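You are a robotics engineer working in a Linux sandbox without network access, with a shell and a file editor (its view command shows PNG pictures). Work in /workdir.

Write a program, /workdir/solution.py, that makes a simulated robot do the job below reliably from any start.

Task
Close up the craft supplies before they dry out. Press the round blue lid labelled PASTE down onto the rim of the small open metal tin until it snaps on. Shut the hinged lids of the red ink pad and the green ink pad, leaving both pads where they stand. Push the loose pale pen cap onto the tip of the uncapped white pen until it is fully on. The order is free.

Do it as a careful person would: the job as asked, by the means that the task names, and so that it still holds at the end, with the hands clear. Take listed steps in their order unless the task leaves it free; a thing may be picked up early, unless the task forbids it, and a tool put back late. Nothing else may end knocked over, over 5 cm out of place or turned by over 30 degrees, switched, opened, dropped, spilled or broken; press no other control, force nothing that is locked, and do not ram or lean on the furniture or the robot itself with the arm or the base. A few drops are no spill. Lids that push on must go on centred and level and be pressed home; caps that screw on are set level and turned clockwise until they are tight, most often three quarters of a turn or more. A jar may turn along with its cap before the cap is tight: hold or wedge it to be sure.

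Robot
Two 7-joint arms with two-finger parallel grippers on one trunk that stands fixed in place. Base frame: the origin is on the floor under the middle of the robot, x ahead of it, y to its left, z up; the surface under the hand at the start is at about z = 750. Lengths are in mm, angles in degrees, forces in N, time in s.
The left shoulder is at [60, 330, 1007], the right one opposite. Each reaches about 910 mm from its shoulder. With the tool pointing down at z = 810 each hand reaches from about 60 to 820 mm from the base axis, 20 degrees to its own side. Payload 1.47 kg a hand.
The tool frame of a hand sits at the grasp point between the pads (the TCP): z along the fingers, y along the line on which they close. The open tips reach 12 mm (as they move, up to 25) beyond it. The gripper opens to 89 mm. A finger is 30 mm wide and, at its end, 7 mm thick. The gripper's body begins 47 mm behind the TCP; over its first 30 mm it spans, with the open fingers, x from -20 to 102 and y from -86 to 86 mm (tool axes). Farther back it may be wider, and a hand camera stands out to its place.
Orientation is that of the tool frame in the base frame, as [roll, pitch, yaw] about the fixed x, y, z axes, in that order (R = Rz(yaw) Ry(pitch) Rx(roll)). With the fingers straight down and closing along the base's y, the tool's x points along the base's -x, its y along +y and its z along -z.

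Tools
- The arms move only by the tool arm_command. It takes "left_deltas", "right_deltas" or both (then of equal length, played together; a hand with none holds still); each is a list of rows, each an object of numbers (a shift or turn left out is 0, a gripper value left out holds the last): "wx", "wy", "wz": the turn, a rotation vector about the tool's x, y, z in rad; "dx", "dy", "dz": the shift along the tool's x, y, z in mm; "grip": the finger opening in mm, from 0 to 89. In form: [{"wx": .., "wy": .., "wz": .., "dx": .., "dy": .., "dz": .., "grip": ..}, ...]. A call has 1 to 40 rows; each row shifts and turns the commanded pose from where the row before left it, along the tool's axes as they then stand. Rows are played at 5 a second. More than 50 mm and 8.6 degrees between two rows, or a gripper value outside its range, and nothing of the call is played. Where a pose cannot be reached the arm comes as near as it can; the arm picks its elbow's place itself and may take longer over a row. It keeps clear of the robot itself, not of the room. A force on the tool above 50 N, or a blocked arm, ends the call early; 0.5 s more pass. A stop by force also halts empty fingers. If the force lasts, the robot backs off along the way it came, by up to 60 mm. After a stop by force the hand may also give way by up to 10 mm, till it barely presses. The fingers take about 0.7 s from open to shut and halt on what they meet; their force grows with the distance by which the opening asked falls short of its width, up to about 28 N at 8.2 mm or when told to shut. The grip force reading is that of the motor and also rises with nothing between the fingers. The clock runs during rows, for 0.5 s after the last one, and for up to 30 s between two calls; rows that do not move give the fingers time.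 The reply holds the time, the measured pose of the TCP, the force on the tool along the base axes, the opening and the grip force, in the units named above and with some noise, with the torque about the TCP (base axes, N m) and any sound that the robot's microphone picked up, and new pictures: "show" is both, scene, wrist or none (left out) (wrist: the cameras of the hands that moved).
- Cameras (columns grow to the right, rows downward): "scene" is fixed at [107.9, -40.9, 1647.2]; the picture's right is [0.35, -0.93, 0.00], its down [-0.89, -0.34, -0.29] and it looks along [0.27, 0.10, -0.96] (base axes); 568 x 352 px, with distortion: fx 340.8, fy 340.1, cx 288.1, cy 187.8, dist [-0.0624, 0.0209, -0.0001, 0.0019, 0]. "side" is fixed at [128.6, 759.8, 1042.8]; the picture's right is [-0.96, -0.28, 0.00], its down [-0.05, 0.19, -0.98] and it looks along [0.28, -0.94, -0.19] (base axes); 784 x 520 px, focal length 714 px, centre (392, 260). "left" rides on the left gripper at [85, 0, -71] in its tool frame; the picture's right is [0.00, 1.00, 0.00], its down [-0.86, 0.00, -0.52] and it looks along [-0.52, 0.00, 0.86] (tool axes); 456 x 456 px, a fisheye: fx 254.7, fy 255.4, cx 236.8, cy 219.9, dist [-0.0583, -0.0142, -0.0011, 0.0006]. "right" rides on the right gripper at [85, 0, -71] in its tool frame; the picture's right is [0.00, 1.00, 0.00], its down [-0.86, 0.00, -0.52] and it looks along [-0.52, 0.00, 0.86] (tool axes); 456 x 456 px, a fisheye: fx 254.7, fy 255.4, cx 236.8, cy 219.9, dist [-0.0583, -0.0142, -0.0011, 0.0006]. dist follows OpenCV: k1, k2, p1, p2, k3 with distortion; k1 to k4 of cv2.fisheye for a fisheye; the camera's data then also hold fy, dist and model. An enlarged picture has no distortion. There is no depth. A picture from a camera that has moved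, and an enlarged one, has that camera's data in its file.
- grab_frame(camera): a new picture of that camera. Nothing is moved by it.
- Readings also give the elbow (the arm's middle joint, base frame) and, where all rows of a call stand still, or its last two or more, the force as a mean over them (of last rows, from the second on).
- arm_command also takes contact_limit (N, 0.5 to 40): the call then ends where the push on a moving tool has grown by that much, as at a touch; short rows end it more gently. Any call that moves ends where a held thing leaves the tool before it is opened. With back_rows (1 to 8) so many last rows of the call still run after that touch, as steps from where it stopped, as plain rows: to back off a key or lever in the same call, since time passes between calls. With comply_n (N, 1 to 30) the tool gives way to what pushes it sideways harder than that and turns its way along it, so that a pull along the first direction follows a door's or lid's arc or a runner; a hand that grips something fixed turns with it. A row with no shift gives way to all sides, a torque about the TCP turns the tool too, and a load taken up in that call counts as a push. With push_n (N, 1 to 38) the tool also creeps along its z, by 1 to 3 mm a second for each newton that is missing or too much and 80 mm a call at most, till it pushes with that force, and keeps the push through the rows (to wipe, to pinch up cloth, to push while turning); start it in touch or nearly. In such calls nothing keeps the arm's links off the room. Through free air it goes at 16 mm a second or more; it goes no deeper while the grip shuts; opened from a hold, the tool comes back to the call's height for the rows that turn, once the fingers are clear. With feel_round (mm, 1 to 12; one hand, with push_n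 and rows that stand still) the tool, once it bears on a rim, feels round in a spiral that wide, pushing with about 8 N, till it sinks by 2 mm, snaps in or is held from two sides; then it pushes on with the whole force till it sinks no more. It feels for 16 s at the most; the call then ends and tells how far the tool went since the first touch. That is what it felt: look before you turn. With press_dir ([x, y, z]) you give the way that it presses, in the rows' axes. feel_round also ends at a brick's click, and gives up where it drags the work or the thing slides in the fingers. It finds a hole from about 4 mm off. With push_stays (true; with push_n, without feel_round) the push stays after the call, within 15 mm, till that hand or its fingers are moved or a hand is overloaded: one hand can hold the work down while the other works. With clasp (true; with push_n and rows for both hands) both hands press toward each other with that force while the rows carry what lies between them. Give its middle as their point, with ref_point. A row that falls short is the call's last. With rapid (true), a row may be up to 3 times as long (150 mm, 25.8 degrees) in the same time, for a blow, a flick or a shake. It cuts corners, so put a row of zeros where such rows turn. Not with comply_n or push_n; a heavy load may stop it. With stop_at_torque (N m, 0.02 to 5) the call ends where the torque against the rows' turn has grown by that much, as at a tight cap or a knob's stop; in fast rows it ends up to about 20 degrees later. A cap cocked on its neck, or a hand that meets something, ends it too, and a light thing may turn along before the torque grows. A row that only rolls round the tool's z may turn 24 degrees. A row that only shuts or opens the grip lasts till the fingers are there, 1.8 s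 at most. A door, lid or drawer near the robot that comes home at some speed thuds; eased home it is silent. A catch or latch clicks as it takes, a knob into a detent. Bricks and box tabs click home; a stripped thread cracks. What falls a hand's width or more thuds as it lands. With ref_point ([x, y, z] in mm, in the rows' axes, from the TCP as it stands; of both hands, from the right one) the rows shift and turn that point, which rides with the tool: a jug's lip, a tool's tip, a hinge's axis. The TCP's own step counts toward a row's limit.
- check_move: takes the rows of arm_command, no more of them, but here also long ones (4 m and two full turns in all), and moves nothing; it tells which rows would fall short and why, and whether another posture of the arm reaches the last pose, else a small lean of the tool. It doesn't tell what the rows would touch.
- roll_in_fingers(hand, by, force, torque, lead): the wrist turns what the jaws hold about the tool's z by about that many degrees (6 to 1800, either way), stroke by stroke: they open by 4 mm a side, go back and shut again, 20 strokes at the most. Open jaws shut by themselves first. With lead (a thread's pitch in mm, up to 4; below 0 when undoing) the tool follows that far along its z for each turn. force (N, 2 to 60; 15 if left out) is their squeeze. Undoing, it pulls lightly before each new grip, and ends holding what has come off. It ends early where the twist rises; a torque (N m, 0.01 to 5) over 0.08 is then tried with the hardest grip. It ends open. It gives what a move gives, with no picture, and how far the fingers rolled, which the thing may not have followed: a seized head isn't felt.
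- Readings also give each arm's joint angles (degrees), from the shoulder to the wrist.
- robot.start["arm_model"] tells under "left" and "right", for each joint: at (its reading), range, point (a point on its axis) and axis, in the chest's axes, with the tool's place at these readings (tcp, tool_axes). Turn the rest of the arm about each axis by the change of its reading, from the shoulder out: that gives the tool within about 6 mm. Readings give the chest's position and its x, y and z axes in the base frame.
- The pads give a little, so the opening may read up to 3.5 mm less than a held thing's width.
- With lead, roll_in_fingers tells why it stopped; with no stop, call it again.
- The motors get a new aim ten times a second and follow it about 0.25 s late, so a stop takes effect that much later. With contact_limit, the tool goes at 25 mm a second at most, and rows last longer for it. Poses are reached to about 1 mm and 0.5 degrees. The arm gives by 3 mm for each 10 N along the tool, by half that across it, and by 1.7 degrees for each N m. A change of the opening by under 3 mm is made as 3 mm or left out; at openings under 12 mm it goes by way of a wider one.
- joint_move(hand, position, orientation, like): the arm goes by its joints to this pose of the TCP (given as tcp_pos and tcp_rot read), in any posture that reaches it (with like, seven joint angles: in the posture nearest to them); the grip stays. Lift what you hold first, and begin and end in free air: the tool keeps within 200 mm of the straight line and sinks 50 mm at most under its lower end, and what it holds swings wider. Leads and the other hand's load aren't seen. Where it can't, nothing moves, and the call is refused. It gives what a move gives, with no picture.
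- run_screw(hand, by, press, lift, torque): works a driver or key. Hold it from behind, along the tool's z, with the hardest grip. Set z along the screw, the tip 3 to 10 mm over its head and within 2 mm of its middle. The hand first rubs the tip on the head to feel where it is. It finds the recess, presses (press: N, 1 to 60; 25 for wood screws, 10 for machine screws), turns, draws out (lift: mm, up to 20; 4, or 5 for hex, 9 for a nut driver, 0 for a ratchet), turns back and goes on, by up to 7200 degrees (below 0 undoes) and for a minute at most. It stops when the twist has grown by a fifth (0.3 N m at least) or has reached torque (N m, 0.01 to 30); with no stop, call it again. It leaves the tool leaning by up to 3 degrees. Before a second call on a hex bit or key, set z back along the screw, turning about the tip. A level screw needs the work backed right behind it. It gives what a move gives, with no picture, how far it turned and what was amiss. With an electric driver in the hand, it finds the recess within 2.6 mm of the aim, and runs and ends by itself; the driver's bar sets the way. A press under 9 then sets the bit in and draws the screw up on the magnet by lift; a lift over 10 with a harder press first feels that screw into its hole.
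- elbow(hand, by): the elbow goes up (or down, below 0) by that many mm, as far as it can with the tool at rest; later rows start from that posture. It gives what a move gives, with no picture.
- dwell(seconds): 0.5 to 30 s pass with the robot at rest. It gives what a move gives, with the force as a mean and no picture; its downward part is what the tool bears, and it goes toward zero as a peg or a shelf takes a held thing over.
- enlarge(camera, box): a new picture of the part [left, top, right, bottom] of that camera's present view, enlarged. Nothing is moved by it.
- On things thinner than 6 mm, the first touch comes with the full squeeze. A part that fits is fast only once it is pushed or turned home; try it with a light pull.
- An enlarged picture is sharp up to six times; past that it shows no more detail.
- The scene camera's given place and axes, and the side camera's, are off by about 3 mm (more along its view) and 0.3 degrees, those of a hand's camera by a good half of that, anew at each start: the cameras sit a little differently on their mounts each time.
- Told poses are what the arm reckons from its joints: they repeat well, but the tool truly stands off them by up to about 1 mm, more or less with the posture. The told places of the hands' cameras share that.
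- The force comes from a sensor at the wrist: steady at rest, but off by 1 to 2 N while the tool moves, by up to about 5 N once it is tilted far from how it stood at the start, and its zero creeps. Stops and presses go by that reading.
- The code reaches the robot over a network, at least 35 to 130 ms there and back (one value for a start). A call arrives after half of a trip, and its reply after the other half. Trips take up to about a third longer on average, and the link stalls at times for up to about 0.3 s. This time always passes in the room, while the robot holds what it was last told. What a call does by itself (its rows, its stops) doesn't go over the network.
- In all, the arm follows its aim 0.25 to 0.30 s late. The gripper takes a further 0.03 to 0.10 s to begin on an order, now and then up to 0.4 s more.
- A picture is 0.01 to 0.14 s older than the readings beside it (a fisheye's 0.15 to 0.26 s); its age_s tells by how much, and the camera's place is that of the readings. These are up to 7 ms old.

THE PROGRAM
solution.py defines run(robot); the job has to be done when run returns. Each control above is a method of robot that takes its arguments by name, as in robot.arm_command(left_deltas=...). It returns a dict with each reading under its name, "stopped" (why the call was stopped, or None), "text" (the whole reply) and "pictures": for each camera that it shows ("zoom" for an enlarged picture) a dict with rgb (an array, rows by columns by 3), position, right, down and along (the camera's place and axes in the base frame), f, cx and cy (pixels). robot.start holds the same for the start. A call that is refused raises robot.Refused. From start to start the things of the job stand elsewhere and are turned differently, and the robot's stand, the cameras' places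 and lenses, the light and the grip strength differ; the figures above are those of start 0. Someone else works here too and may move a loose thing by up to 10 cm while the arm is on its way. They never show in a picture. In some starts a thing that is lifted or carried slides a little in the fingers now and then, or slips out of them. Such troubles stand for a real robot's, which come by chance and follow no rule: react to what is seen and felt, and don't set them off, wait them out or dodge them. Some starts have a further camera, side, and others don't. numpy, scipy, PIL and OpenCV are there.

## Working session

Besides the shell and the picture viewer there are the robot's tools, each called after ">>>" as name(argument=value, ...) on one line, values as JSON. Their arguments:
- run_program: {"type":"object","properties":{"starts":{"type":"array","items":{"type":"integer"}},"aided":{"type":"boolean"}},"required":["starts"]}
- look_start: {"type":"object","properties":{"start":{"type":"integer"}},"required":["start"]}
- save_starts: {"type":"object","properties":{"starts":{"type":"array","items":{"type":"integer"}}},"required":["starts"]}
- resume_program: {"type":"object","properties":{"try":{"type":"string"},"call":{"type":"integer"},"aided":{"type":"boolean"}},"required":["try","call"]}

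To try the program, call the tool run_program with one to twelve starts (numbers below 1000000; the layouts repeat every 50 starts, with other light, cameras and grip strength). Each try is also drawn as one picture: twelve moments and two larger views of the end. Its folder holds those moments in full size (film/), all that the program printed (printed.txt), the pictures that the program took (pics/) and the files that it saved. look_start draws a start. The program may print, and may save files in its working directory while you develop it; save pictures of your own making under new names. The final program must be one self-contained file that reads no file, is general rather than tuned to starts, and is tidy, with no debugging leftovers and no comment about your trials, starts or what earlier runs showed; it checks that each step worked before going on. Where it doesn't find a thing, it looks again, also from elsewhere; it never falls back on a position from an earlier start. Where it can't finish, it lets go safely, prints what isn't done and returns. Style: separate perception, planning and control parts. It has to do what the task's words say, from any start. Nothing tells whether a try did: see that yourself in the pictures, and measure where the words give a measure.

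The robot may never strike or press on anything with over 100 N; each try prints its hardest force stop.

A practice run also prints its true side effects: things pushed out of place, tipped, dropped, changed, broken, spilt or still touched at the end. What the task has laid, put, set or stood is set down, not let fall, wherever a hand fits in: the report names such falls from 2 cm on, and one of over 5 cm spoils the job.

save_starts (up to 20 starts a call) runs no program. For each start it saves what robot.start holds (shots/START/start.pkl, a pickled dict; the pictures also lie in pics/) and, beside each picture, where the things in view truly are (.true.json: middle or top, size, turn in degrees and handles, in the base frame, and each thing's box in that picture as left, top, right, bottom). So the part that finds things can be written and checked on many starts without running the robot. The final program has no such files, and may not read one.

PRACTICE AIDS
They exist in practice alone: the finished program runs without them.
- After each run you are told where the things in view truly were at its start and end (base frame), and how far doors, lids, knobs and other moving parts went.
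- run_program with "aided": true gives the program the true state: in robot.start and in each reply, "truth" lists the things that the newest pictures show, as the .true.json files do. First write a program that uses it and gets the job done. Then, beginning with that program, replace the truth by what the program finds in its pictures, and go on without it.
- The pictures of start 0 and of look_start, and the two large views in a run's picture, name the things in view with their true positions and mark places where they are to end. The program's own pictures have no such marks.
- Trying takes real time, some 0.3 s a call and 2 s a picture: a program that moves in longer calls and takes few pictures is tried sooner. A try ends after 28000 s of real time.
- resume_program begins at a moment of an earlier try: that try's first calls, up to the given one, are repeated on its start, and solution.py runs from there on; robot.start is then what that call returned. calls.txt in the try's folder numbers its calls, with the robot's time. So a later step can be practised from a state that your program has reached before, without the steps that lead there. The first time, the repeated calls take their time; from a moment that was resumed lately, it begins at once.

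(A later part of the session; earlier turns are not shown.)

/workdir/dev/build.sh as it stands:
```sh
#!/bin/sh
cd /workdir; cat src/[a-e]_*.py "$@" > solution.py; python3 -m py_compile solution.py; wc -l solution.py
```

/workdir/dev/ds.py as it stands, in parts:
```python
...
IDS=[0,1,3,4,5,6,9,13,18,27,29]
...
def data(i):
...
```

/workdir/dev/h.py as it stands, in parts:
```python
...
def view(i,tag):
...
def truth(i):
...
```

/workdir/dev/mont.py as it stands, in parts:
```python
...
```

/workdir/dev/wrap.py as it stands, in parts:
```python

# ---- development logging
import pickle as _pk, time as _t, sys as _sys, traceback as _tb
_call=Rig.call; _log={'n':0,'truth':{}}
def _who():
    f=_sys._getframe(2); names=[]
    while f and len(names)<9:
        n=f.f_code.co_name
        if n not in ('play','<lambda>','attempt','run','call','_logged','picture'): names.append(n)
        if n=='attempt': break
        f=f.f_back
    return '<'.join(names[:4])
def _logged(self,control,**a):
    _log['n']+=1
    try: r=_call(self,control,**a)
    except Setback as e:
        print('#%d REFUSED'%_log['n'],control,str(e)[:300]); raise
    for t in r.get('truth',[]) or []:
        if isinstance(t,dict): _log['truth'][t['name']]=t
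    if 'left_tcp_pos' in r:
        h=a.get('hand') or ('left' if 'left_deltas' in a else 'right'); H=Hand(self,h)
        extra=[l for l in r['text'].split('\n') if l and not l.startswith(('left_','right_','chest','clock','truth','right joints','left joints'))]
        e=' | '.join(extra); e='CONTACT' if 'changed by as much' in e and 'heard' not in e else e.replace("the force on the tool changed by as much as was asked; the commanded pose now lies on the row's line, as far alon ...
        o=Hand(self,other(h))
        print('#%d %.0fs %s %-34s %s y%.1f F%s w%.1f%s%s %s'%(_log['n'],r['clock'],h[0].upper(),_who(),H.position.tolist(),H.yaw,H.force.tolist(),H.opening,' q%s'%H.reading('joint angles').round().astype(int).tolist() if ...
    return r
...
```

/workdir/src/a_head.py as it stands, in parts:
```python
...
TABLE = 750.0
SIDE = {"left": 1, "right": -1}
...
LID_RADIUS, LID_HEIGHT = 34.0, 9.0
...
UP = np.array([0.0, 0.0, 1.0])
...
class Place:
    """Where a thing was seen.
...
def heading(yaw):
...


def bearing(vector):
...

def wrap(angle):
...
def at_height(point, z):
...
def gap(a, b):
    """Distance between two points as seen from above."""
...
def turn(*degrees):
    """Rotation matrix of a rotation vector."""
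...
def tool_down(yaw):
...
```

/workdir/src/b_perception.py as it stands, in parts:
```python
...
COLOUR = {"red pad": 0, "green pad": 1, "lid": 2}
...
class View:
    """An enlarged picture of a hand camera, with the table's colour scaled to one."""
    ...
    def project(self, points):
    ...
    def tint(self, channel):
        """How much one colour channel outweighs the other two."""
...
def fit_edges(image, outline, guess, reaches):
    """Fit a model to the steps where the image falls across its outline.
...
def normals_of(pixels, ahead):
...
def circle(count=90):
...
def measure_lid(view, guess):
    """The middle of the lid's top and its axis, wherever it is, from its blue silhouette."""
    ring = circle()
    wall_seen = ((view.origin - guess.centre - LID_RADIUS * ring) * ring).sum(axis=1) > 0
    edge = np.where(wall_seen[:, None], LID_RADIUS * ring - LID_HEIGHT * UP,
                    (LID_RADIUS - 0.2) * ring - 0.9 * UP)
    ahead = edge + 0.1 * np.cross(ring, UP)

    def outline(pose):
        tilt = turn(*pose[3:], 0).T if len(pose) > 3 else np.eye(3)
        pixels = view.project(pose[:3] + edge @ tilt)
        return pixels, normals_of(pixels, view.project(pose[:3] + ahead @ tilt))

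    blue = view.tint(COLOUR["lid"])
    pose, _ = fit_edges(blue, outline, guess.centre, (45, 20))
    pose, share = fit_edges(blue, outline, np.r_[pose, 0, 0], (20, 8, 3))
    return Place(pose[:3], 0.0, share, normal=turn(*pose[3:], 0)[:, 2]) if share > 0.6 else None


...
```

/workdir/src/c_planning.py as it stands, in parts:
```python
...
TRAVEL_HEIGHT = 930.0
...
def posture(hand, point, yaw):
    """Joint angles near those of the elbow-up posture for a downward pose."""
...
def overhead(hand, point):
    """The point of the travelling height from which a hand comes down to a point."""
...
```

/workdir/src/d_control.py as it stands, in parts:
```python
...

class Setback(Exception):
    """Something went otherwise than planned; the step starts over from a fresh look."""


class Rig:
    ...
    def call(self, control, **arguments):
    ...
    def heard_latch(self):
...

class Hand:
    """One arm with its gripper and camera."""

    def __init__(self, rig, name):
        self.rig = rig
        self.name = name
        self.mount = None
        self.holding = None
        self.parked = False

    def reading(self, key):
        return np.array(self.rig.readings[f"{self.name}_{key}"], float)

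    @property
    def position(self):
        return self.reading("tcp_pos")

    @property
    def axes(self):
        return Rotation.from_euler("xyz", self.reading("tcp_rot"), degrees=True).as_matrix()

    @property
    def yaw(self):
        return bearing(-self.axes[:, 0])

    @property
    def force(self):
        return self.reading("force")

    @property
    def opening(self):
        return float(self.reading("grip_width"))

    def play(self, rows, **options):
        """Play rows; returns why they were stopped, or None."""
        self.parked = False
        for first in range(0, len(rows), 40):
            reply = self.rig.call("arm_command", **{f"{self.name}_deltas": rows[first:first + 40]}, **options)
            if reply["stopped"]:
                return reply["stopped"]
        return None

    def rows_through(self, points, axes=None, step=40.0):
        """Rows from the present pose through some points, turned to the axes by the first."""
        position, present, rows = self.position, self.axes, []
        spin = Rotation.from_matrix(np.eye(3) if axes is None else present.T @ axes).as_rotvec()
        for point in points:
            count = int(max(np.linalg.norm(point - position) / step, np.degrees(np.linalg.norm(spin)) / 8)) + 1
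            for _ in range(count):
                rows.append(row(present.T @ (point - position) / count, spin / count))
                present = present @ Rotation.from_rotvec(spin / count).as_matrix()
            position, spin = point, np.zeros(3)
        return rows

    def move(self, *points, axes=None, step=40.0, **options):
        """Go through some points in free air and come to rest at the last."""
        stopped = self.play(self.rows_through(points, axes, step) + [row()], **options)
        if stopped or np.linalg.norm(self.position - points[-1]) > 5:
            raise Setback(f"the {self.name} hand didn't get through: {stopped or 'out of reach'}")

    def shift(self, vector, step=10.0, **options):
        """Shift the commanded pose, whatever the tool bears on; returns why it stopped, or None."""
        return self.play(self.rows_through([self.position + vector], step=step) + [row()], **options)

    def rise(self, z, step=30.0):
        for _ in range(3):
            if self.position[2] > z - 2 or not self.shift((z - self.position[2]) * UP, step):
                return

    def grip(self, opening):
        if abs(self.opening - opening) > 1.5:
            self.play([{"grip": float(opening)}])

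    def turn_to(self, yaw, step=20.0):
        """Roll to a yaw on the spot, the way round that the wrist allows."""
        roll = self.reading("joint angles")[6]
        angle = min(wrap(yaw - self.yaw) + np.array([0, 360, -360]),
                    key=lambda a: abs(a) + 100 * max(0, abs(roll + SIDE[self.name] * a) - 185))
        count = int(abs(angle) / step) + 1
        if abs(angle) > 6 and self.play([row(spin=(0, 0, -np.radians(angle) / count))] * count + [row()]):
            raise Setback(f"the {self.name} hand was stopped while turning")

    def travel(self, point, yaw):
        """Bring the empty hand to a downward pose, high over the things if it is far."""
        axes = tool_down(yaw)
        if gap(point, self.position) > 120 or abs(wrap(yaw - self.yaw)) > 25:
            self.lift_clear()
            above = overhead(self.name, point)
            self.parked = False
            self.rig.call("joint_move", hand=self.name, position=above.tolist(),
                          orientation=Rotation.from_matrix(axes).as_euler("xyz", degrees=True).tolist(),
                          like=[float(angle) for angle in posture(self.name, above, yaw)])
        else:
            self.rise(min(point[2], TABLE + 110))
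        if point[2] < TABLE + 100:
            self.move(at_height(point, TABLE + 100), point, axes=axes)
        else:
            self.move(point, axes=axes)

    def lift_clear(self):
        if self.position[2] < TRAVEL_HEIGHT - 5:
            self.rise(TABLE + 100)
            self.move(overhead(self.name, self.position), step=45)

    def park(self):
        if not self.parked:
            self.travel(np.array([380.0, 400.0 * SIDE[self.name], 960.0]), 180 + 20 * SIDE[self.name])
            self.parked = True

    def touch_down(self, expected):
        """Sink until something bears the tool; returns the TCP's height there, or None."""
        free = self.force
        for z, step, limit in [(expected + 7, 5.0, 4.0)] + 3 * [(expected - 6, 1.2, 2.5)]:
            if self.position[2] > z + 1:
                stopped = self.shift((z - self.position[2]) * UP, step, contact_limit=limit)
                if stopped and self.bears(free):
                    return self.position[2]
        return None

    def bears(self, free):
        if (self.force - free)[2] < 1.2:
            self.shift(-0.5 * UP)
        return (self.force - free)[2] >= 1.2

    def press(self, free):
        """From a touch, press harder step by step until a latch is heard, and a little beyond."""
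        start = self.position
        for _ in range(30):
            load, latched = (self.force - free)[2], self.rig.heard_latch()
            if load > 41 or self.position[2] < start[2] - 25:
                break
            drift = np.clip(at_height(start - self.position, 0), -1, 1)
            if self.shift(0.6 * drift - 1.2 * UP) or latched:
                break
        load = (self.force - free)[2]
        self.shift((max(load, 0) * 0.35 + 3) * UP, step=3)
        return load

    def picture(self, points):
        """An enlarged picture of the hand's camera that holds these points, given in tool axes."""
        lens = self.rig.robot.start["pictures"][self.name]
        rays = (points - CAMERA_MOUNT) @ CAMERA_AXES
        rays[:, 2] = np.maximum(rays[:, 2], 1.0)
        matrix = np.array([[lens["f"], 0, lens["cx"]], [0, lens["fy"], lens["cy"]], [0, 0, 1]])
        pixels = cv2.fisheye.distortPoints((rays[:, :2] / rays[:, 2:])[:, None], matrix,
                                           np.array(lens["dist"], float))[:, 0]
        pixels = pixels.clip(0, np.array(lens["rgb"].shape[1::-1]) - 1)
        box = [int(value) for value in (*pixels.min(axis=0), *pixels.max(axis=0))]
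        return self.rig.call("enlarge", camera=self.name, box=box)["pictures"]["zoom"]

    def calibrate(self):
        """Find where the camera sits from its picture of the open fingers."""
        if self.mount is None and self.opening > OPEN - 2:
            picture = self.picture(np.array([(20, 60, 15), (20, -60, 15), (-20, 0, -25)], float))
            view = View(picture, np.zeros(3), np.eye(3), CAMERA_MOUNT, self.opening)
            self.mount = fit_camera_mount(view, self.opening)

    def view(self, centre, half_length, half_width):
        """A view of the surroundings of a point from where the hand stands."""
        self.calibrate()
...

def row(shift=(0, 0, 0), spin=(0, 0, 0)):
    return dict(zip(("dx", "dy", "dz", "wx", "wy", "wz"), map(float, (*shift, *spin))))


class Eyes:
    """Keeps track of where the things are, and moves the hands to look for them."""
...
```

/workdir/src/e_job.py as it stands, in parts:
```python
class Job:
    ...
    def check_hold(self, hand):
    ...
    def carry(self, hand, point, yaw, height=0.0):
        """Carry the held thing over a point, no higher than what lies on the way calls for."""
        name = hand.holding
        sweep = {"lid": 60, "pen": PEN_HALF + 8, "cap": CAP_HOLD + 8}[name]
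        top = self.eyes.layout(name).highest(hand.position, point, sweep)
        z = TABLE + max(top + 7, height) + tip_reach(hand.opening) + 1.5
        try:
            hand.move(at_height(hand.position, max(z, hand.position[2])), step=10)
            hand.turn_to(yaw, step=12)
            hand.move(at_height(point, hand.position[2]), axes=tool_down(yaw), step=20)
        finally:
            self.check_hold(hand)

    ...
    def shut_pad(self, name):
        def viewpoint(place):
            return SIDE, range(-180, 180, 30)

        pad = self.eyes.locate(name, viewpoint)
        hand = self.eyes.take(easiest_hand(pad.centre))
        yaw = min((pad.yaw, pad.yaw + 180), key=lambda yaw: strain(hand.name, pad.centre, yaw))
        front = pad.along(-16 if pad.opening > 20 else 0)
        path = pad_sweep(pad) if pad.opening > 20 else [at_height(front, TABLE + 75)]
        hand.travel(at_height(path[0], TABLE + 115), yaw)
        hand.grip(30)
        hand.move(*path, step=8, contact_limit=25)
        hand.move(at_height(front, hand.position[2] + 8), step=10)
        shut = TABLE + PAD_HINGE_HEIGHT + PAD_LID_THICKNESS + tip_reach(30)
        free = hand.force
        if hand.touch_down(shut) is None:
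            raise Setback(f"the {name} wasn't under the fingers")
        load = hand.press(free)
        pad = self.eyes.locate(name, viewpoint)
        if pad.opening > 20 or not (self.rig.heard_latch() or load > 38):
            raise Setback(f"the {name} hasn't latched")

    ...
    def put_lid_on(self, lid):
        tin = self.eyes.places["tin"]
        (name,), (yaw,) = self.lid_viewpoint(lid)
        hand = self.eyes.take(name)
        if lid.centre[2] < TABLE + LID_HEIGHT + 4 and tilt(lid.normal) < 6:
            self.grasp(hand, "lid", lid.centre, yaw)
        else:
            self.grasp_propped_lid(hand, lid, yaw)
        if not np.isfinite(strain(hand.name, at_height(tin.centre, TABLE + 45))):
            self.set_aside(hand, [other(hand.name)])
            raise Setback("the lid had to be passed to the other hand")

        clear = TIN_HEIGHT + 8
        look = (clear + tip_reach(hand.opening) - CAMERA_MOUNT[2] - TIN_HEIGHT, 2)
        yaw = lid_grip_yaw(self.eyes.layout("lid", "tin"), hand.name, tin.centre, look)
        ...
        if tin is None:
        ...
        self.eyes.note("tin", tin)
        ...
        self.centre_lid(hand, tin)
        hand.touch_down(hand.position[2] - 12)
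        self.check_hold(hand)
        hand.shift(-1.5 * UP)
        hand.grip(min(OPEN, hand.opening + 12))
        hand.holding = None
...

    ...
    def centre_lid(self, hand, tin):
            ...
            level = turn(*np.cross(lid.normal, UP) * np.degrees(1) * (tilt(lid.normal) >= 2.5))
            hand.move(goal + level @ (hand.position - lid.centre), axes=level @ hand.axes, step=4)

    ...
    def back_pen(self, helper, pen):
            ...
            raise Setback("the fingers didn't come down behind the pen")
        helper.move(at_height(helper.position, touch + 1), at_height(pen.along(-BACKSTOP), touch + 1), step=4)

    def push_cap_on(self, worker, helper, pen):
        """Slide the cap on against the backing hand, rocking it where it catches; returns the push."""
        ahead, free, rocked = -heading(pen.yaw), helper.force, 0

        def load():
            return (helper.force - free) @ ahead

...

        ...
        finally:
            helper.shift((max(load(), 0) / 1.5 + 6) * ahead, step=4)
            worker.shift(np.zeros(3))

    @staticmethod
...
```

View /tmp/m.png

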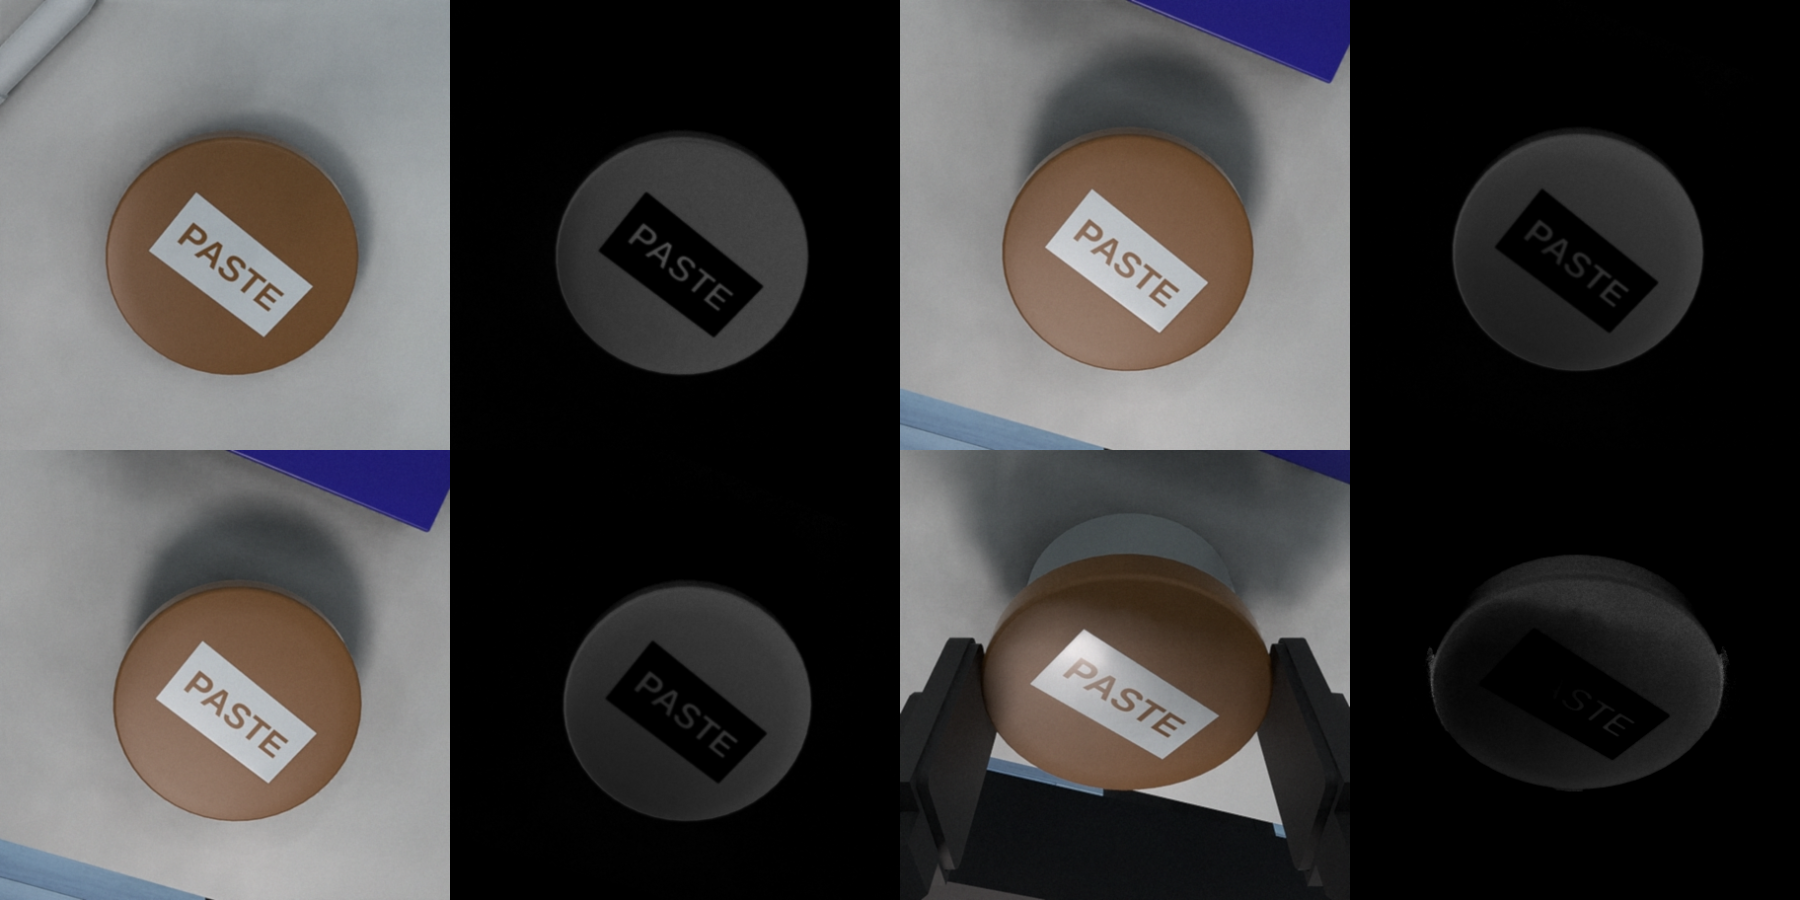

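```bash
cd /workdir && sed -n 1,40p dev/ds.py; cat > /tmp/t2.py <<'E'
exec(open('/workdir/dev/h.py').read())
import pickle
print([k for k in data(IDS[0])[1]])
def ml(view,guess,mode):
    ring = circle()
    rays=view.origin - guess.centre - LID_RADIUS * ring
    graze=np.degrees(np.arcsin((rays * ring).sum(axis=1)/np.linalg.norm(rays,axis=1)))
    wall_seen = graze > (20 if mode=='top' else 0)
    edge = np.where(wall_seen[:, None], LID_RADIUS * ring - LID_HEIGHT * UP,(LID_RADIUS - 0.2) * ring - 0.9 * UP)
    ahead = edge + 0.1 * np.cross(ring, UP)
    def outline(pose):
        tilt = turn(*pose[3:], 0).T if len(pose) > 3 else np.eye(3)
        pixels = view.project(pose[:3] + edge @ tilt)
        return pixels, normals_of(pixels, view.project(pose[:3] + ahead @ tilt))
    blue = view.tint(COLOUR["lid"])
    pose, _ = fit_edges(blue, outline, guess.centre, (45, 20))
    if mode=='clip': blue=np.clip(blue,-1,0.1)*2
    pose, share = fit_edges(blue, outline, np.r_[pose, 0, 0], (20, 8, 3))
    n=turn(*pose[3:], 0)[:, 2]
    return pose[:3],np.degrees(n[:2]),share
cases=[]
for n,t in ((84,(470,-70,759)),(129,(351,190,776.5)),(185,(351,187,775.5)),(117,(353,190,793.5)),(119,(350,189,785.5))):
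    cases.append((n,View(*pickle.load(open('runs/014_start1/v%03d.pkl'%n,'rb'))),np.array(t,float)))
for i in IDS:
    for tag in data(i)[1]:
        if tag.startswith('lid'): cases.append(((i,tag),view(i,tag),truth(i)['lid']))
for n,v,t in cases:
    s=''
    for mode in ('wall','top','clip'):
        p,nn,sh=ml(v,Place(t+(2,2,0)),mode); s+=' | %s %s %.2f'%((p-t).round(1),nn.round(1),sh)
    print(n,'%.0f'%np.degrees(np.arctan2(gap(v.origin,t),v.origin[2]-t[2])),s)
E
python3 /tmp/t2.py
```

```text
import pickle,glob,numpy as np,sys
sys.path.insert(0,'/workdir/dev')
from mont import mont
IDS=[0,1,3,4,5,6,9,13,18,27,29]
_c={}
def data(i):
    if i not in _c:
        _c[i]=pickle.load(open(f'/workdir/runs/013_start{i}/data.pkl','rb'))
    return _c[i]
['s0', 's1', 'green', 'lid', 'fingers_right', 'tin', 'cap', 'pen', 's2', 's3', 'red', 'lid2', 'fingers_left']
84 23  | [-0.7 -2.  -1. ] [-3.4 -2.9] 0.92 | [ 0.7 -0.8 -0.7] [0.3 0.1] 1.00 | [ 0.6 -0.9  0.2] [-0.7 -0.3] 0.93
129 22  | [-1.5 -1.6 -1. ] [-3.8 -1.4] 0.92 | [ 0.3 -0.9 -0.6] [0.7 0.2] 1.00 | [ 0.3 -0.8  0.3] [-0.6  0.3] 0.99
185 22  | [-1.6 -1.5 -1.2] [-3.8 -1.7] 0.93 | [ 0.1 -0.8 -0.9] [0.6 0.1] 1.00 | [ 0.1 -0.7  0. ] [-0.6  0.1] 0.98
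117 45  | [-0.9 -0.5  0.2] [0.1 0.1] 0.74 | [-0.6 -0.4  0.4] [-0.2  0.1] 0.83 | [-0.9 -0.5  0.1] [0.3 0.2] 0.78
119 46  | [ 0.  -0.4  0.7] [ 0.4 -0.2] 0.83 | [ 0.2 -0.3  0.9] [ 0.2 -0.2] 0.89 | [ 0.  -0.4  0.7] [ 0.4 -0.1] 0.87
(0, 'lid') 15  | [ 0.6 -0.7 -0.4] [ 1.4 -0.2] 0.98 | [-0.  -0.6 -0.3] [-0.8 -0.1] 1.00 | [ 0.2 -0.6  0.8] [1.  0.3] 1.00
(0, 'lid2') 15  | [ 0.7 -0.  -1.2] [ 1.1 -0.5] 1.00 | [ 0.1  0.  -1.1] [-1.3 -0.3] 1.00 | [0.3 0.1 0.7] [1.4 0. ] 1.00
(1, 'lid') 11  | [-0.6 -0.8 -0.7] [-1.1 -0.2] 1.00 | [-0.6 -0.8 -0.7] [-1.  -0.1] 1.00 | [-0.8 -0.8  0.7] [-1.  -0.2] 1.00
(1, 'lid2') 11  | [-0.4 -0.5 -0.1] [-1.  -0.1] 1.00 | [-0.4 -0.5  0.1] [-0.6  0. ] 1.00 | [-0.5 -0.5  1.2] [-0.6 -0. ] 1.00
(3, 'lid') 13  | [ 0.9 -0.1 -0.5] [-1.6 -0.1] 1.00 | [ 0.8 -0.1 -0.3] [-1.4 -0. ] 1.00 | [ 0.6 -0.2  1.1] [-1.4 -0.2] 1.00
(3, 'lid2') 12  | [-0.2  0.5 -0.5] [-1.4 -0.4] 1.00 | [-0.2  0.5 -0.3] [-0.9 -0.4] 1.00 | [-0.4  0.6  0.9] [-1.1  0. ] 1.00
(4, 'lid') 14  | [ 0.5 -0.1 -0.9] [0.3 0.1] 1.00 | [-0.  -0.1 -0.7] [-1.  -0.1] 1.00 | [ 0.2 -0.1  0.7] [0.9 0.3] 1.00
(4, 'lid2') 12  | [-0.3 -0.4 -1.1] [-1.1 -0.5] 1.00 | [-0.3 -0.4 -1. ] [-1.1 -0.5] 1.00 | [-0.6 -0.3  0.5] [-0.9  0.2] 1.00
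(5, 'lid') 14  | [ 1.   0.1 -0.5] [-1.5 -0. ] 1.00 | [ 0.9  0.  -0.1] [-1.2 -0. ] 1.00 | [0.8 0.1 1.1] [-0.7  0.1] 1.00
(5, 'lid2') 10  | [-0.6 -0.2 -1.7] [-1.2 -0.4] 1.00 | [-0.6 -0.2 -1.7] [-1.2 -0.4] 1.00 | [-0.7 -0.1 -0.1] [-0.6  0.1] 1.00
(6, 'lid') 13  | [ 0.1  0.7 -0.2] [-1.5 -0.2] 1.00 | [ 0.   0.7 -0. ] [-1.3 -0.3] 1.00 | [-0.3  0.7  1.6] [-1.5  0.1] 1.00
(6, 'lid2') 11  | [ 0.   0.  -0.5] [-1.  -0.5] 1.00 | [-0.   0.  -0.6] [-1.4 -0.6] 1.00 | [-0.2  0.1  1.2] [-0.9 -0.2] 1.00
(9, 'lid') 12  | [0.9 0.7 0.3] [-1.6 -0.5] 1.00 | [0.9 0.7 0.3] [-1.7 -0.5] 1.00 | [0.6 0.7 2. ] [-1.5 -0.3] 1.00
(9, 'lid2') 12  | [-0.5 -0.2 -0.3] [-1.2  0.1] 1.00 | [-0.5 -0.3  0. ] [-0.5 -0.1] 1.00 | [-0.7 -0.1  1. ] [-1.1  0.4] 1.00
(13, 'lid') 14  | [ 0.1  0.2 -1.4] [-1.9  0.1] 1.00 | [-0.   0.2 -1.2] [-1.6  0.1] 1.00 | [-0.3  0.1  0.5] [-1.4  0.1] 1.00
(13, 'lid2') 12  | [ 0.1 -1.   0. ] [-1.3  0.2] 1.00 | [ 0.1 -1.   0.3] [-0.7  0.1] 1.00 | [-0.1 -1.   1.1] [-1.3  0.4] 1.00
(18, 'lid') 15  | [ 0.2 -0.4 -1.4] [ 0.5 -0.3] 1.00 | [-0.3 -0.3 -1.2] [-0.9 -0.2] 1.00 | [-0.2 -0.3  0.1] [0.1 0.2] 1.00
(18, 'lid2') 12  | [-0.2  0.1 -0.5] [-1.1 -0.2] 1.00 | [-0.2  0.1 -0.4] [-0.7 -0.3] 1.00 | [-0.5  0.2  0.8] [-1.2  0.3] 1.00
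(27, 'lid') 13  | [-0.1 -0.4 -2.1] [-1.2 -0.1] 1.00 | [-0.2 -0.4 -1.8] [-0.8 -0.3] 1.00 | [-0.4 -0.3 -0.7] [-1.3  0.2] 1.00
(27, 'lid2') 11  | [ 0.5  0.6 -0.4] [-1.2 -0.3] 1.00 | [ 0.5  0.6 -0.2] [-0.6 -0.2] 1.00 | [0.4 0.6 0.7] [-0.9 -0.1] 1.00
(29, 'lid') 13  | [ 0.7 -0.7 -1. ] [-1.7  0.2] 1.00 | [ 0.6 -0.7 -0.6] [-1.   0.1] 1.00 | [ 0.4 -0.7  0.6] [-1.4  0.2] 1.00
(29, 'lid2') 11  | [ 0.7  0.1 -1.1] [-1.3 -0.1] 1.00 | [ 0.7  0.1 -1. ] [-1.1 -0.1] 1.00 | [0.5 0.1 0.3] [-1.1  0.2] 1.00
```

```bash
cd /workdir && cat runs/*/printed.txt | grep -o -i "[^|]*commanded[^|]*" | sed 's/[0-9.-]\+/N/g' | cut -c1-330 | sort | uniq -c | sort -rn | head -20; cat runs/*/printed.txt | grep -i "out of reach" | cut -c1-700 | head -8; ls runs dev
```

```text
      6 N right goN>[ N N  N] [N, N, N] [N, N, N] F [N, N, N] w N N stopped in row N (right hand): the force on the tool changed by as much as was asked; the commanded pose now lies on the row's line, as far along as the tool got stopped in row N (right hand): the force on the tool changed by as much as was asked; the commanded pose now
      1 N right goN>[N N N] [N, N, N] [N, N, N] F [N, N, N] w N N stopped in row N (right hand): the held thing left the tool; the commanded pose is now the measured one stopped in row N (right hand): the held thing left the tool; the commanded pose is now the measured one
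      1 N right goN>[N N N] [N, N, N] [N, N, N] F [N, N, N] w N N stopped in row N (right hand): the force on the tool changed by as much as was asked; the commanded pose now lies on the row's line, as far along as the tool got stopped in row N (right hand): the force on the tool changed by as much as was asked; the commanded pose now l
      1 N right goN>[ N N  N] [N, N, N] [N, N, N] F [N, N, N] w N N stopped in row N (right hand): the held thing left the tool; the commanded pose is now the measured one stopped in row N (right hand): the held thing left the tool; the commanded pose is now the measured one
      1 N left goN>[N  N  N] [N, N, N] [N, N, N] F [N, N, N] w N N stopped in row N (left hand): the held thing left the tool; the commanded pose is now the measured one
48.2 left go->[356.9  66.3 877. ] [374.0, 129.4, 910.5] [179.9, -0.2, 171.3] F [-0.1, 0.0, -0.1] w 35.0 0.0 left hand out of reach, approached as far as the arm can: row 6 (row 6: the arm would meet the other arm; short by 35.0 mm and 2.0 degrees)
dev:
build.sh
c1.py
common.py
ds.py
e1.py
e10.py
e11.py
e2.py
e3.py
e4.py
e5.py
e6.py
e7.py
e8.py
e9.py
h.py
lib0.py
mont.py
o1.py
p1.py
p2.py
tab.py
wrap.py

runs:
003_start0
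004_start0
005_start0
006_start0
007_start0
008_start0
009_start0
010_start0
011_start0
012_start10
012_start2
013_start0
013_start1
013_start13
013_start18
013_start25
013_start27
013_start29
013_start3
013_start4
013_start5
013_start6
013_start9
014_start1
```

```bash
cd /workdir && grep -B2 -A3 "out of reach" runs/*/printed.txt | cut -c1-330 | head -20; cat dev/e10.py | head -80
```

```text
runs/005_start0/printed.txt-   T white pen cap ([490.0, 38.0, 755.0], -101.0, 90, None, [10.0, 12.0, 50.0])
runs/005_start0/printed.txt-   T white pen ([396.0, 58.0, 754.0], -102.0, 90, None, [9.0, 9.0, 134.0])
runs/005_start0/printed.txt:48.2 left go->[356.9  66.3 877. ] [374.0, 129.4, 910.5] [179.9, -0.2, 171.3] F [-0.1, 0.0, -0.1] w 35.0 0.0 left hand out of reach, approached as far as the arm can: row 6 (row 6: the arm would meet the other arm; short by 35.0 mm and 2.0 degrees)
runs/005_start0/printed.txt-49.6 left go->[356.9  66.3 777. ] [374.1, 130.4, 809.7] [-180.0, -0.2, 171.4] F [-0.1, 0.0, 0.0] w 35.0 0.0 
runs/005_start0/printed.txt-50.8 left grip 0 [374.1, 130.1, 811.2] [-180.0, -0.1, 171.4] F [-0.1, 0.0, -0.3] w 0.0 22.4 
runs/005_start0/printed.txt-clock: 50.8
def run(robot):
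    b=Bot(robot); quiet=b.say; b.say=lambda *a:None
    d=np.array([np.cos(np.radians(-12)),np.sin(np.radians(-12)),0]); n=np.cross([0,0,1],d)
    def C(name): return np.array(b.truth[name]['centre'],float)
    def do(rows,h='right',**kw): return b.note(robot.arm_command(**{h+'_deltas':rows},**kw))
    jm(b,'left',[400,280,950],down(0),0)
    jm(b,'right',[450,-130,950],down(0),0)
    b.frame('right')
    cap=C('white pen cap'); pen=C('white pen'); pen0=pen.copy()
    b.grip('right',30)
    jm(b,'right',[cap[0],cap[1]-8,880],down(-270),0)
    b.go('right',([cap[0],cap[1]-8,775.8],None),still=1); r=b.grip('right',0); print('w',r['right_grip_width'])
    b.go('right',([cap[0],cap[1]-8,790],None),step=10)
    pen[2]=790
    b.go('right',([cap[0],pen[1]+60,790],None),step=20)
    b.go('right',(pen+d*112+n*60,down(-192)),step=20)
    b.go('right',(pen+d*112,None),step=20)
    r=b.go('right',(pen+d*112-[0,0,17],None),step=2,contact_limit=2.5,still=2); zc=r['right_tcp_pos'][2]; print('touch',zc,r['right_force'])
    b.cmd['right']=b.pose('right')
    b.grip('left',0)
    jm(b,'left',pen-d*90+[0,0,80],down(-12),0)
    M=np.array([-33,0,21.])
    def at(m,yaw=0,pitch=0):
        R=down(-192)@Rot.from_rotvec(np.radians([0,pitch,yaw])).as_matrix()
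        return (m-R@M,R)
    W={'half':(0,[(3,0),(6,0),(4,4),(0,6),(-4,4),(-6,0),(-3,0),(0,0)]),
       'pitch':(0,[(0,3),(0,6),(0,9),(0,6),(0,3),(0,0)]),
       'pre':(8,[(0,6),(0,4),(0,2),(0,0)])}
    rng=np.random.default_rng(1)
    for k in range(5):
      dy=rng.uniform(-2,2); yaw=rng.uniform(-2,2)
      for name,(p0,w) in W.items():
        b.frame('left'); b.frame('right'); pen=C('white pen'); pen[2]=775.3
        b.go('left',(pen-d*88+[0,0,25],None),(pen-d*88,None),(pen-d*82,None),still=1,step=10)
        m=pen+d*67+n*dy; m[2]=zc+0.7-21
        do(b.rows('right',[at(m+d*6,yaw,p0)],step=10)+[{'dz':0}])
        f0=np.array(b.last['left_force'])
        m=m-d*(16.5+6)
        r=do(b.rows('right',[at(m,yaw,p0)],step=3)+[{'dz':0}]*3); F=lambda r:round(float(-(np.array(r['left_force'])-f0)@d),1); log=[F(r)]
        for i in range(3):
            if log[-1]<1: break
            r=do(b.rows('right',[at(m,yaw+a,c) for a,c in w])+[{'dz':0}]*3); log.append(F(r))
        r=do(b.rows('right',[at(m-d*8,yaw,0)],step=3)+[{'dz':0}]*3)
        b.frame('right'); b.frame('scene'); v=C('white pen cap')-C('white pen')
        print('%.1f %.1f'%(dy,yaw),name,log,'then',F(r),'ov %.1f dz %.0f'%(92-v@d,v[2]),r['right_force'],r['stopped'])
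        if r['right_grip_width']<5: return
        b.cmd['right']=b.pose('right') if r['stopped'] else b.cmd['right']
        do(b.rows('right',[at(m,0,0)],step=4))
        for i in range(2): b.go('left',(pen-d*88,None),(pen-d*88+[0,0,25],None),step=10)
        b.grip('left',25); b.go('left',(pen-d*60+[0,0,25],None),(pen-d*60+[0,0,0.7],None),still=1,step=15); b.grip('left',0)
        do(b.rows('right',[at(m+d*32,0,0)],step=6))
        q=pen0-d*60; q[2]=776; b.go('left',(q,None),step=5,still=1)
        b.grip('left',25); b.go('left',(q+[0,0,25],None),step=15); b.grip('left',0)
```

```bash
cd /workdir && python3 - <<'E'
import re
p='src/d_control.py'; s=open(p).read()
a=s.index('class Hand:'); b=s.index('    def picture(self, points):')
new='''class Hand:
    """One arm with its gripper and camera; the aim is the pose that it was last told."""

    def __init__(self, rig, name):
        self.rig = rig
        self.name = name
        self.aim, self.aim_axes = self.position, self.axes
        self.mount = None
        self.holding = None
        self.parked = False

    def reading(self, key):
        return np.array(self.rig.readings[f"{self.name}_{key}"], float)

    @property
    def position(self):
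        return self.reading("tcp_pos")

    @property
    def axes(self):
        return Rotation.from_euler("xyz", self.reading("tcp_rot"), degrees=True).as_matrix()

    @property
    def yaw(self):
        return bearing(-self.aim_axes[:, 0])

    @property
    def force(self):
        return self.reading("force")

    @property
    def opening(self):
        return float(self.reading("grip_width"))

    def play(self, rows, **options):
        """Play rows and keep track of the aim; returns why they were cut short, or None."""
        self.parked = False
        for first in range(0, len(rows), 40):
            batch, path = rows[first:first + 40], []
            reply = self.rig.call("arm_command", **{f"{self.name}_deltas": batch}, **options)
            for step in batch:
                shift, spin = ([step.get(key, 0.0) for key in keys] for keys in (SHIFT_KEYS, SPIN_KEYS))
                path += list(np.linspace(self.aim, self.aim + self.aim_axes @ shift, 50))
                self.aim, self.aim_axes = path[-1], self.aim_axes @ Rotation.from_rotvec(spin).as_matrix()
            if "on the row's line" in reply["text"] and not any(step.get(key) for step in batch for key in SPIN_KEYS):
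                self.aim = min(path, key=lambda point: np.linalg.norm(point - self.position))
                return reply["stopped"]
            if reply["stopped"] or "out of reach" in reply["text"]:
                self.aim, self.aim_axes = self.position, self.axes
                return reply["stopped"] or "out of reach"
        return None

    def go(self, *points, axes=None, step=40.0, **options):
        """Aim through some points, turned to the axes by the first; returns why it stopped, or None."""
        position, present, rows = self.aim, self.aim_axes, []
        spin = Rotation.from_matrix(np.eye(3) if axes is None else present.T @ axes).as_rotvec()
        for point in points:
            count = int(max(np.linalg.norm(point - position) / step, np.degrees(np.linalg.norm(spin)) / 8)) + 1
            for _ in range(count):
                rows.append(row(present.T @ (point - position) / count, spin / count))
                present = present @ Rotation.from_rotvec(spin / count).as_matrix()
            position, spin = point, np.zeros(3)
        return self.play(rows + [row()], **options)

    def move(self, *points, **options):
        """Go through some points in free air and come to rest at the last."""
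        stopped = self.go(*points, **options)
        if stopped or np.linalg.norm(self.position - points[-1]) > 5:
            self.aim = self.position
            raise Setback(f"the {self.name} hand didn't get through: {stopped or 'it fell short'}")

    def shift(self, vector, step=10.0, **options):
        return self.go(self.aim + vector, step=step, **options)

    def rise(self, z, step=30.0):
        for _ in range(3):
            if self.aim[2] > z - 2 or not self.go(at_height(self.aim, z), step=step):
                return

    def grip(self, opening):
        if abs(self.opening - opening) > 1.5:
            self.play([{"grip": float(opening)}])

    def turn_to(self, yaw, step=20.0):
        """Roll to a yaw on the spot, the way round that the wrist allows."""
        roll = self.reading("joint angles")[6]
        angle = min(wrap(yaw - self.yaw) + np.array([0, 360, -360]),
                    key=lambda a: abs(a) + 100 * max(0, abs(roll + SIDE[self.name] * a) - 185))
        count = int(abs(angle) / step) + 1
        if abs(angle) > 6 and self.play([row(spin=(0, 0, -np.radians(angle) / count))] * count + [row()]):
            raise Setback(f"the {self.name} hand was stopped while turning")

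    def swing(self, point, yaw):
        """Go by the joints to a downward pose, with the elbow up."""
        axes, self.parked = tool_down(yaw), False
        reply = self.rig.call("joint_move", hand=self.name, position=point.tolist(),
                              orientation=Rotation.from_matrix(axes).as_euler("xyz", degrees=True).tolist(),
                              like=[float(angle) for angle in posture(self.name, point, yaw)])
        if reply["stopped"] or np.linalg.norm(self.position - point) > 5:
            self.aim, self.aim_axes = self.position, self.axes
            raise Setback(f"the {self.name} arm didn't get through: {reply['stopped'] or 'it fell short'}")
        self.aim, self.aim_axes = point, axes

    def travel(self, point, yaw):
        """Bring the empty hand to a downward pose, high over the things if it is far."""
        if gap(point, self.aim) > 120 or abs(wrap(yaw - self.yaw)) > 25:
            self.lift_clear()
            self.swing(overhead(self.name, point), yaw)
            if np.allclose(self.aim, point):
                return
        else:
            self.rise(min(point[2], TABLE + 110))
        self.move(at_height(point, max(point[2], min(self.aim[2], TABLE + 100))), point, axes=tool_down(yaw))

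    def lift_clear(self):
        if self.aim[2] < TRAVEL_HEIGHT - 5:
            self.rise(TABLE + 100)
            self.move(overhead(self.name, self.aim), step=45)

    def park(self):
        if not self.parked:
            self.travel(np.array([380.0, 400.0 * SIDE[self.name], 960.0]), 180 + 20 * SIDE[self.name])
            self.parked = True

    def touch_down(self, expected):
        """Sink until something bears the tool; returns the TCP's height there, or None."""
        free = self.force
        for z, step, limit in [(expected + 7, 5.0, 4.0)] + 3 * [(expected - 6, 1.2, 2.5)]:
            if self.aim[2] > z + 1 and self.go(at_height(self.aim, z), step=step, contact_limit=limit):
                touch = self.position[2]
                self.shift(-1.5 * UP)
                if (self.force - free)[2] > 1 or self.position[2] > touch - 0.4:
                    return touch
        return None

    def press(self, free):
        """From a touch, press harder step by step until a latch is heard; returns the push.

        The hand gives way sideways, so that the thing isn't dragged, and ends clear of it.
        """
        start = self.aim
        for _ in range(40):
            load, latched = self.force - free, self.rig.heard_latch()
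            if load[2] > 41 or self.position[2] < start[2] - 25:
                break
            if self.shift(0.4 * at_height(load, 0) - 1.5 * UP) or latched:
                break
        push = (self.force - free)[2]
        self.go(start + 2 * UP, start + 12 * UP, step=5)
        return push

'''
s=s[:a]+new+s[b:]
s=s.replace('''def row(shift=(0, 0, 0), spin=(0, 0, 0)):
    return dict(zip(("dx", "dy", "dz", "wx", "wy", "wz"), map(float, (*shift, *spin))))


''','')
s=s.replace('''class Setback(Exception):''','''SHIFT_KEYS, SPIN_KEYS = ("dx", "dy", "dz"), ("wx", "wy", "wz")


def row(shift=(0, 0, 0), spin=(0, 0, 0)):
    return dict(zip(SHIFT_KEYS + SPIN_KEYS, map(float, (*shift, *spin))))


class Setback(Exception):''')
open(p,'w').write(s)

p='src/b_perception.py'; s=open(p).read()
s=s.replace('''    wall_seen = ((view.origin - guess.centre - LID_RADIUS * ring) * ring).sum(axis=1) > 0
''','''    rays = view.origin - guess.centre - LID_RADIUS * ring
    wall_seen = (rays * ring).sum(axis=1) > 0.35 * np.linalg.norm(rays, axis=1)
''')
s=s.replace('''    """The middle of the lid's top and its axis, wherever it is, from its blue silhouette."""''','''    """The middle of the lid's top and its axis, from its blue patch.

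    The lid's wall belongs to that patch only where it isn't seen at a grazing angle.
    """''')
open(p,'w').write(s)

p='src/e_job.py'; s=open(p).read()
s=s.replace('''        hand.touch_down(hand.position[2] - 12)
        self.check_hold(hand)
        hand.shift(-1.5 * UP)
''','''        hand.touch_down(hand.position[2] - 12)
        self.check_hold(hand)
        hand.shift(-1.0 * UP)
''')
s=s.replace('''        hand.move(at_height(front, hand.position[2] + 8), step=10)''','''        hand.move(at_height(front, hand.aim[2] + 8), step=10)''')
s=s.replace('''            hand.move(at_height(hand.position, max(z, hand.position[2])), step=10)
            hand.turn_to(yaw, step=12)
            hand.move(at_height(point, hand.position[2]), axes=tool_down(yaw), step=20)''','''            hand.rise(z, step=10)
            hand.turn_to(yaw, step=12)
            hand.move(at_height(point, hand.aim[2]), axes=tool_down(yaw), step=20)''')
s=s.replace('''            hand.move(goal + level @ (hand.position - lid.centre), axes=level @ hand.axes, step=4)''','''            hand.move(goal + level @ (hand.position - lid.centre), axes=level @ hand.aim_axes, step=4)''')
s=s.replace('''        helper.move(at_height(helper.position, touch + 1), at_height''','''        helper.move(at_height(helper.aim, touch + 1), at_height''')
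s=s.replace('''        ahead, free, rocked = -heading(pen.yaw), helper.force, 0
''','''        ahead, free, rocked = -heading(pen.yaw), helper.force, 0
        height = worker.aim[2]
''')
s=s.replace('''            helper.shift((max(load(), 0) / 1.5 + 6) * ahead, step=4)
            worker.shift(np.zeros(3))
''','''            worker.go(at_height(worker.position - max(load(), 0) * 0.3 * ahead, height), step=4)
            helper.shift(6 * ahead, step=4)
''')
open(p,'w').write(s)

p='dev/wrap.py'; s=open(p).read()
s=s.replace("_log['n'],r['clock'],h[0].upper(),_who(),H.position.tolist(),H.yaw,","_log['n'],r['clock'],h[0].upper(),_who(),H.position.tolist(),H.yaw,")
s=s.replace("if n not in ('play',","if n not in ('play','go','shift','move',")
s=s.replace("# ---- development logging\n","""# ---- development logging
_mv=Hand.move
def move(self,*p,**k):
    _mv(self,*p,**k)
    e=np.linalg.norm(self.position-self.aim); a=np.degrees(np.linalg.norm(Rotation.from_matrix(self.axes.T@self.aim_axes).as_rotvec()))
    if e>1.5 or a>1: print('   AIMOFF',(self.position-self.aim).round(1),round(a,1))
Hand.move=move
""")
open(p,'w').write(s)
E
dev/build.sh dev/wrap.py
```

```text
1381 solution.py
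```

```bash
cd /workdir && python3 - <<'E'
p='src/e_job.py'; s=open(p).read()
s=s.replace('''        height = worker.aim[2]
''','')
s=s.replace('''            worker.go(at_height(worker.position - max(load(), 0) * 0.3 * ahead, height), step=4)
            helper.shift(6 * ahead, step=4)
''','''            for hand, slack in ((worker, worker.position), (helper, helper.position + 6 * ahead)):
                hand.go(at_height(slack, hand.aim[2]), step=4)
''')
open(p,'w').write(s)
E
dev/build.sh dev/wrap.py
```

```text
1380 solution.py
```

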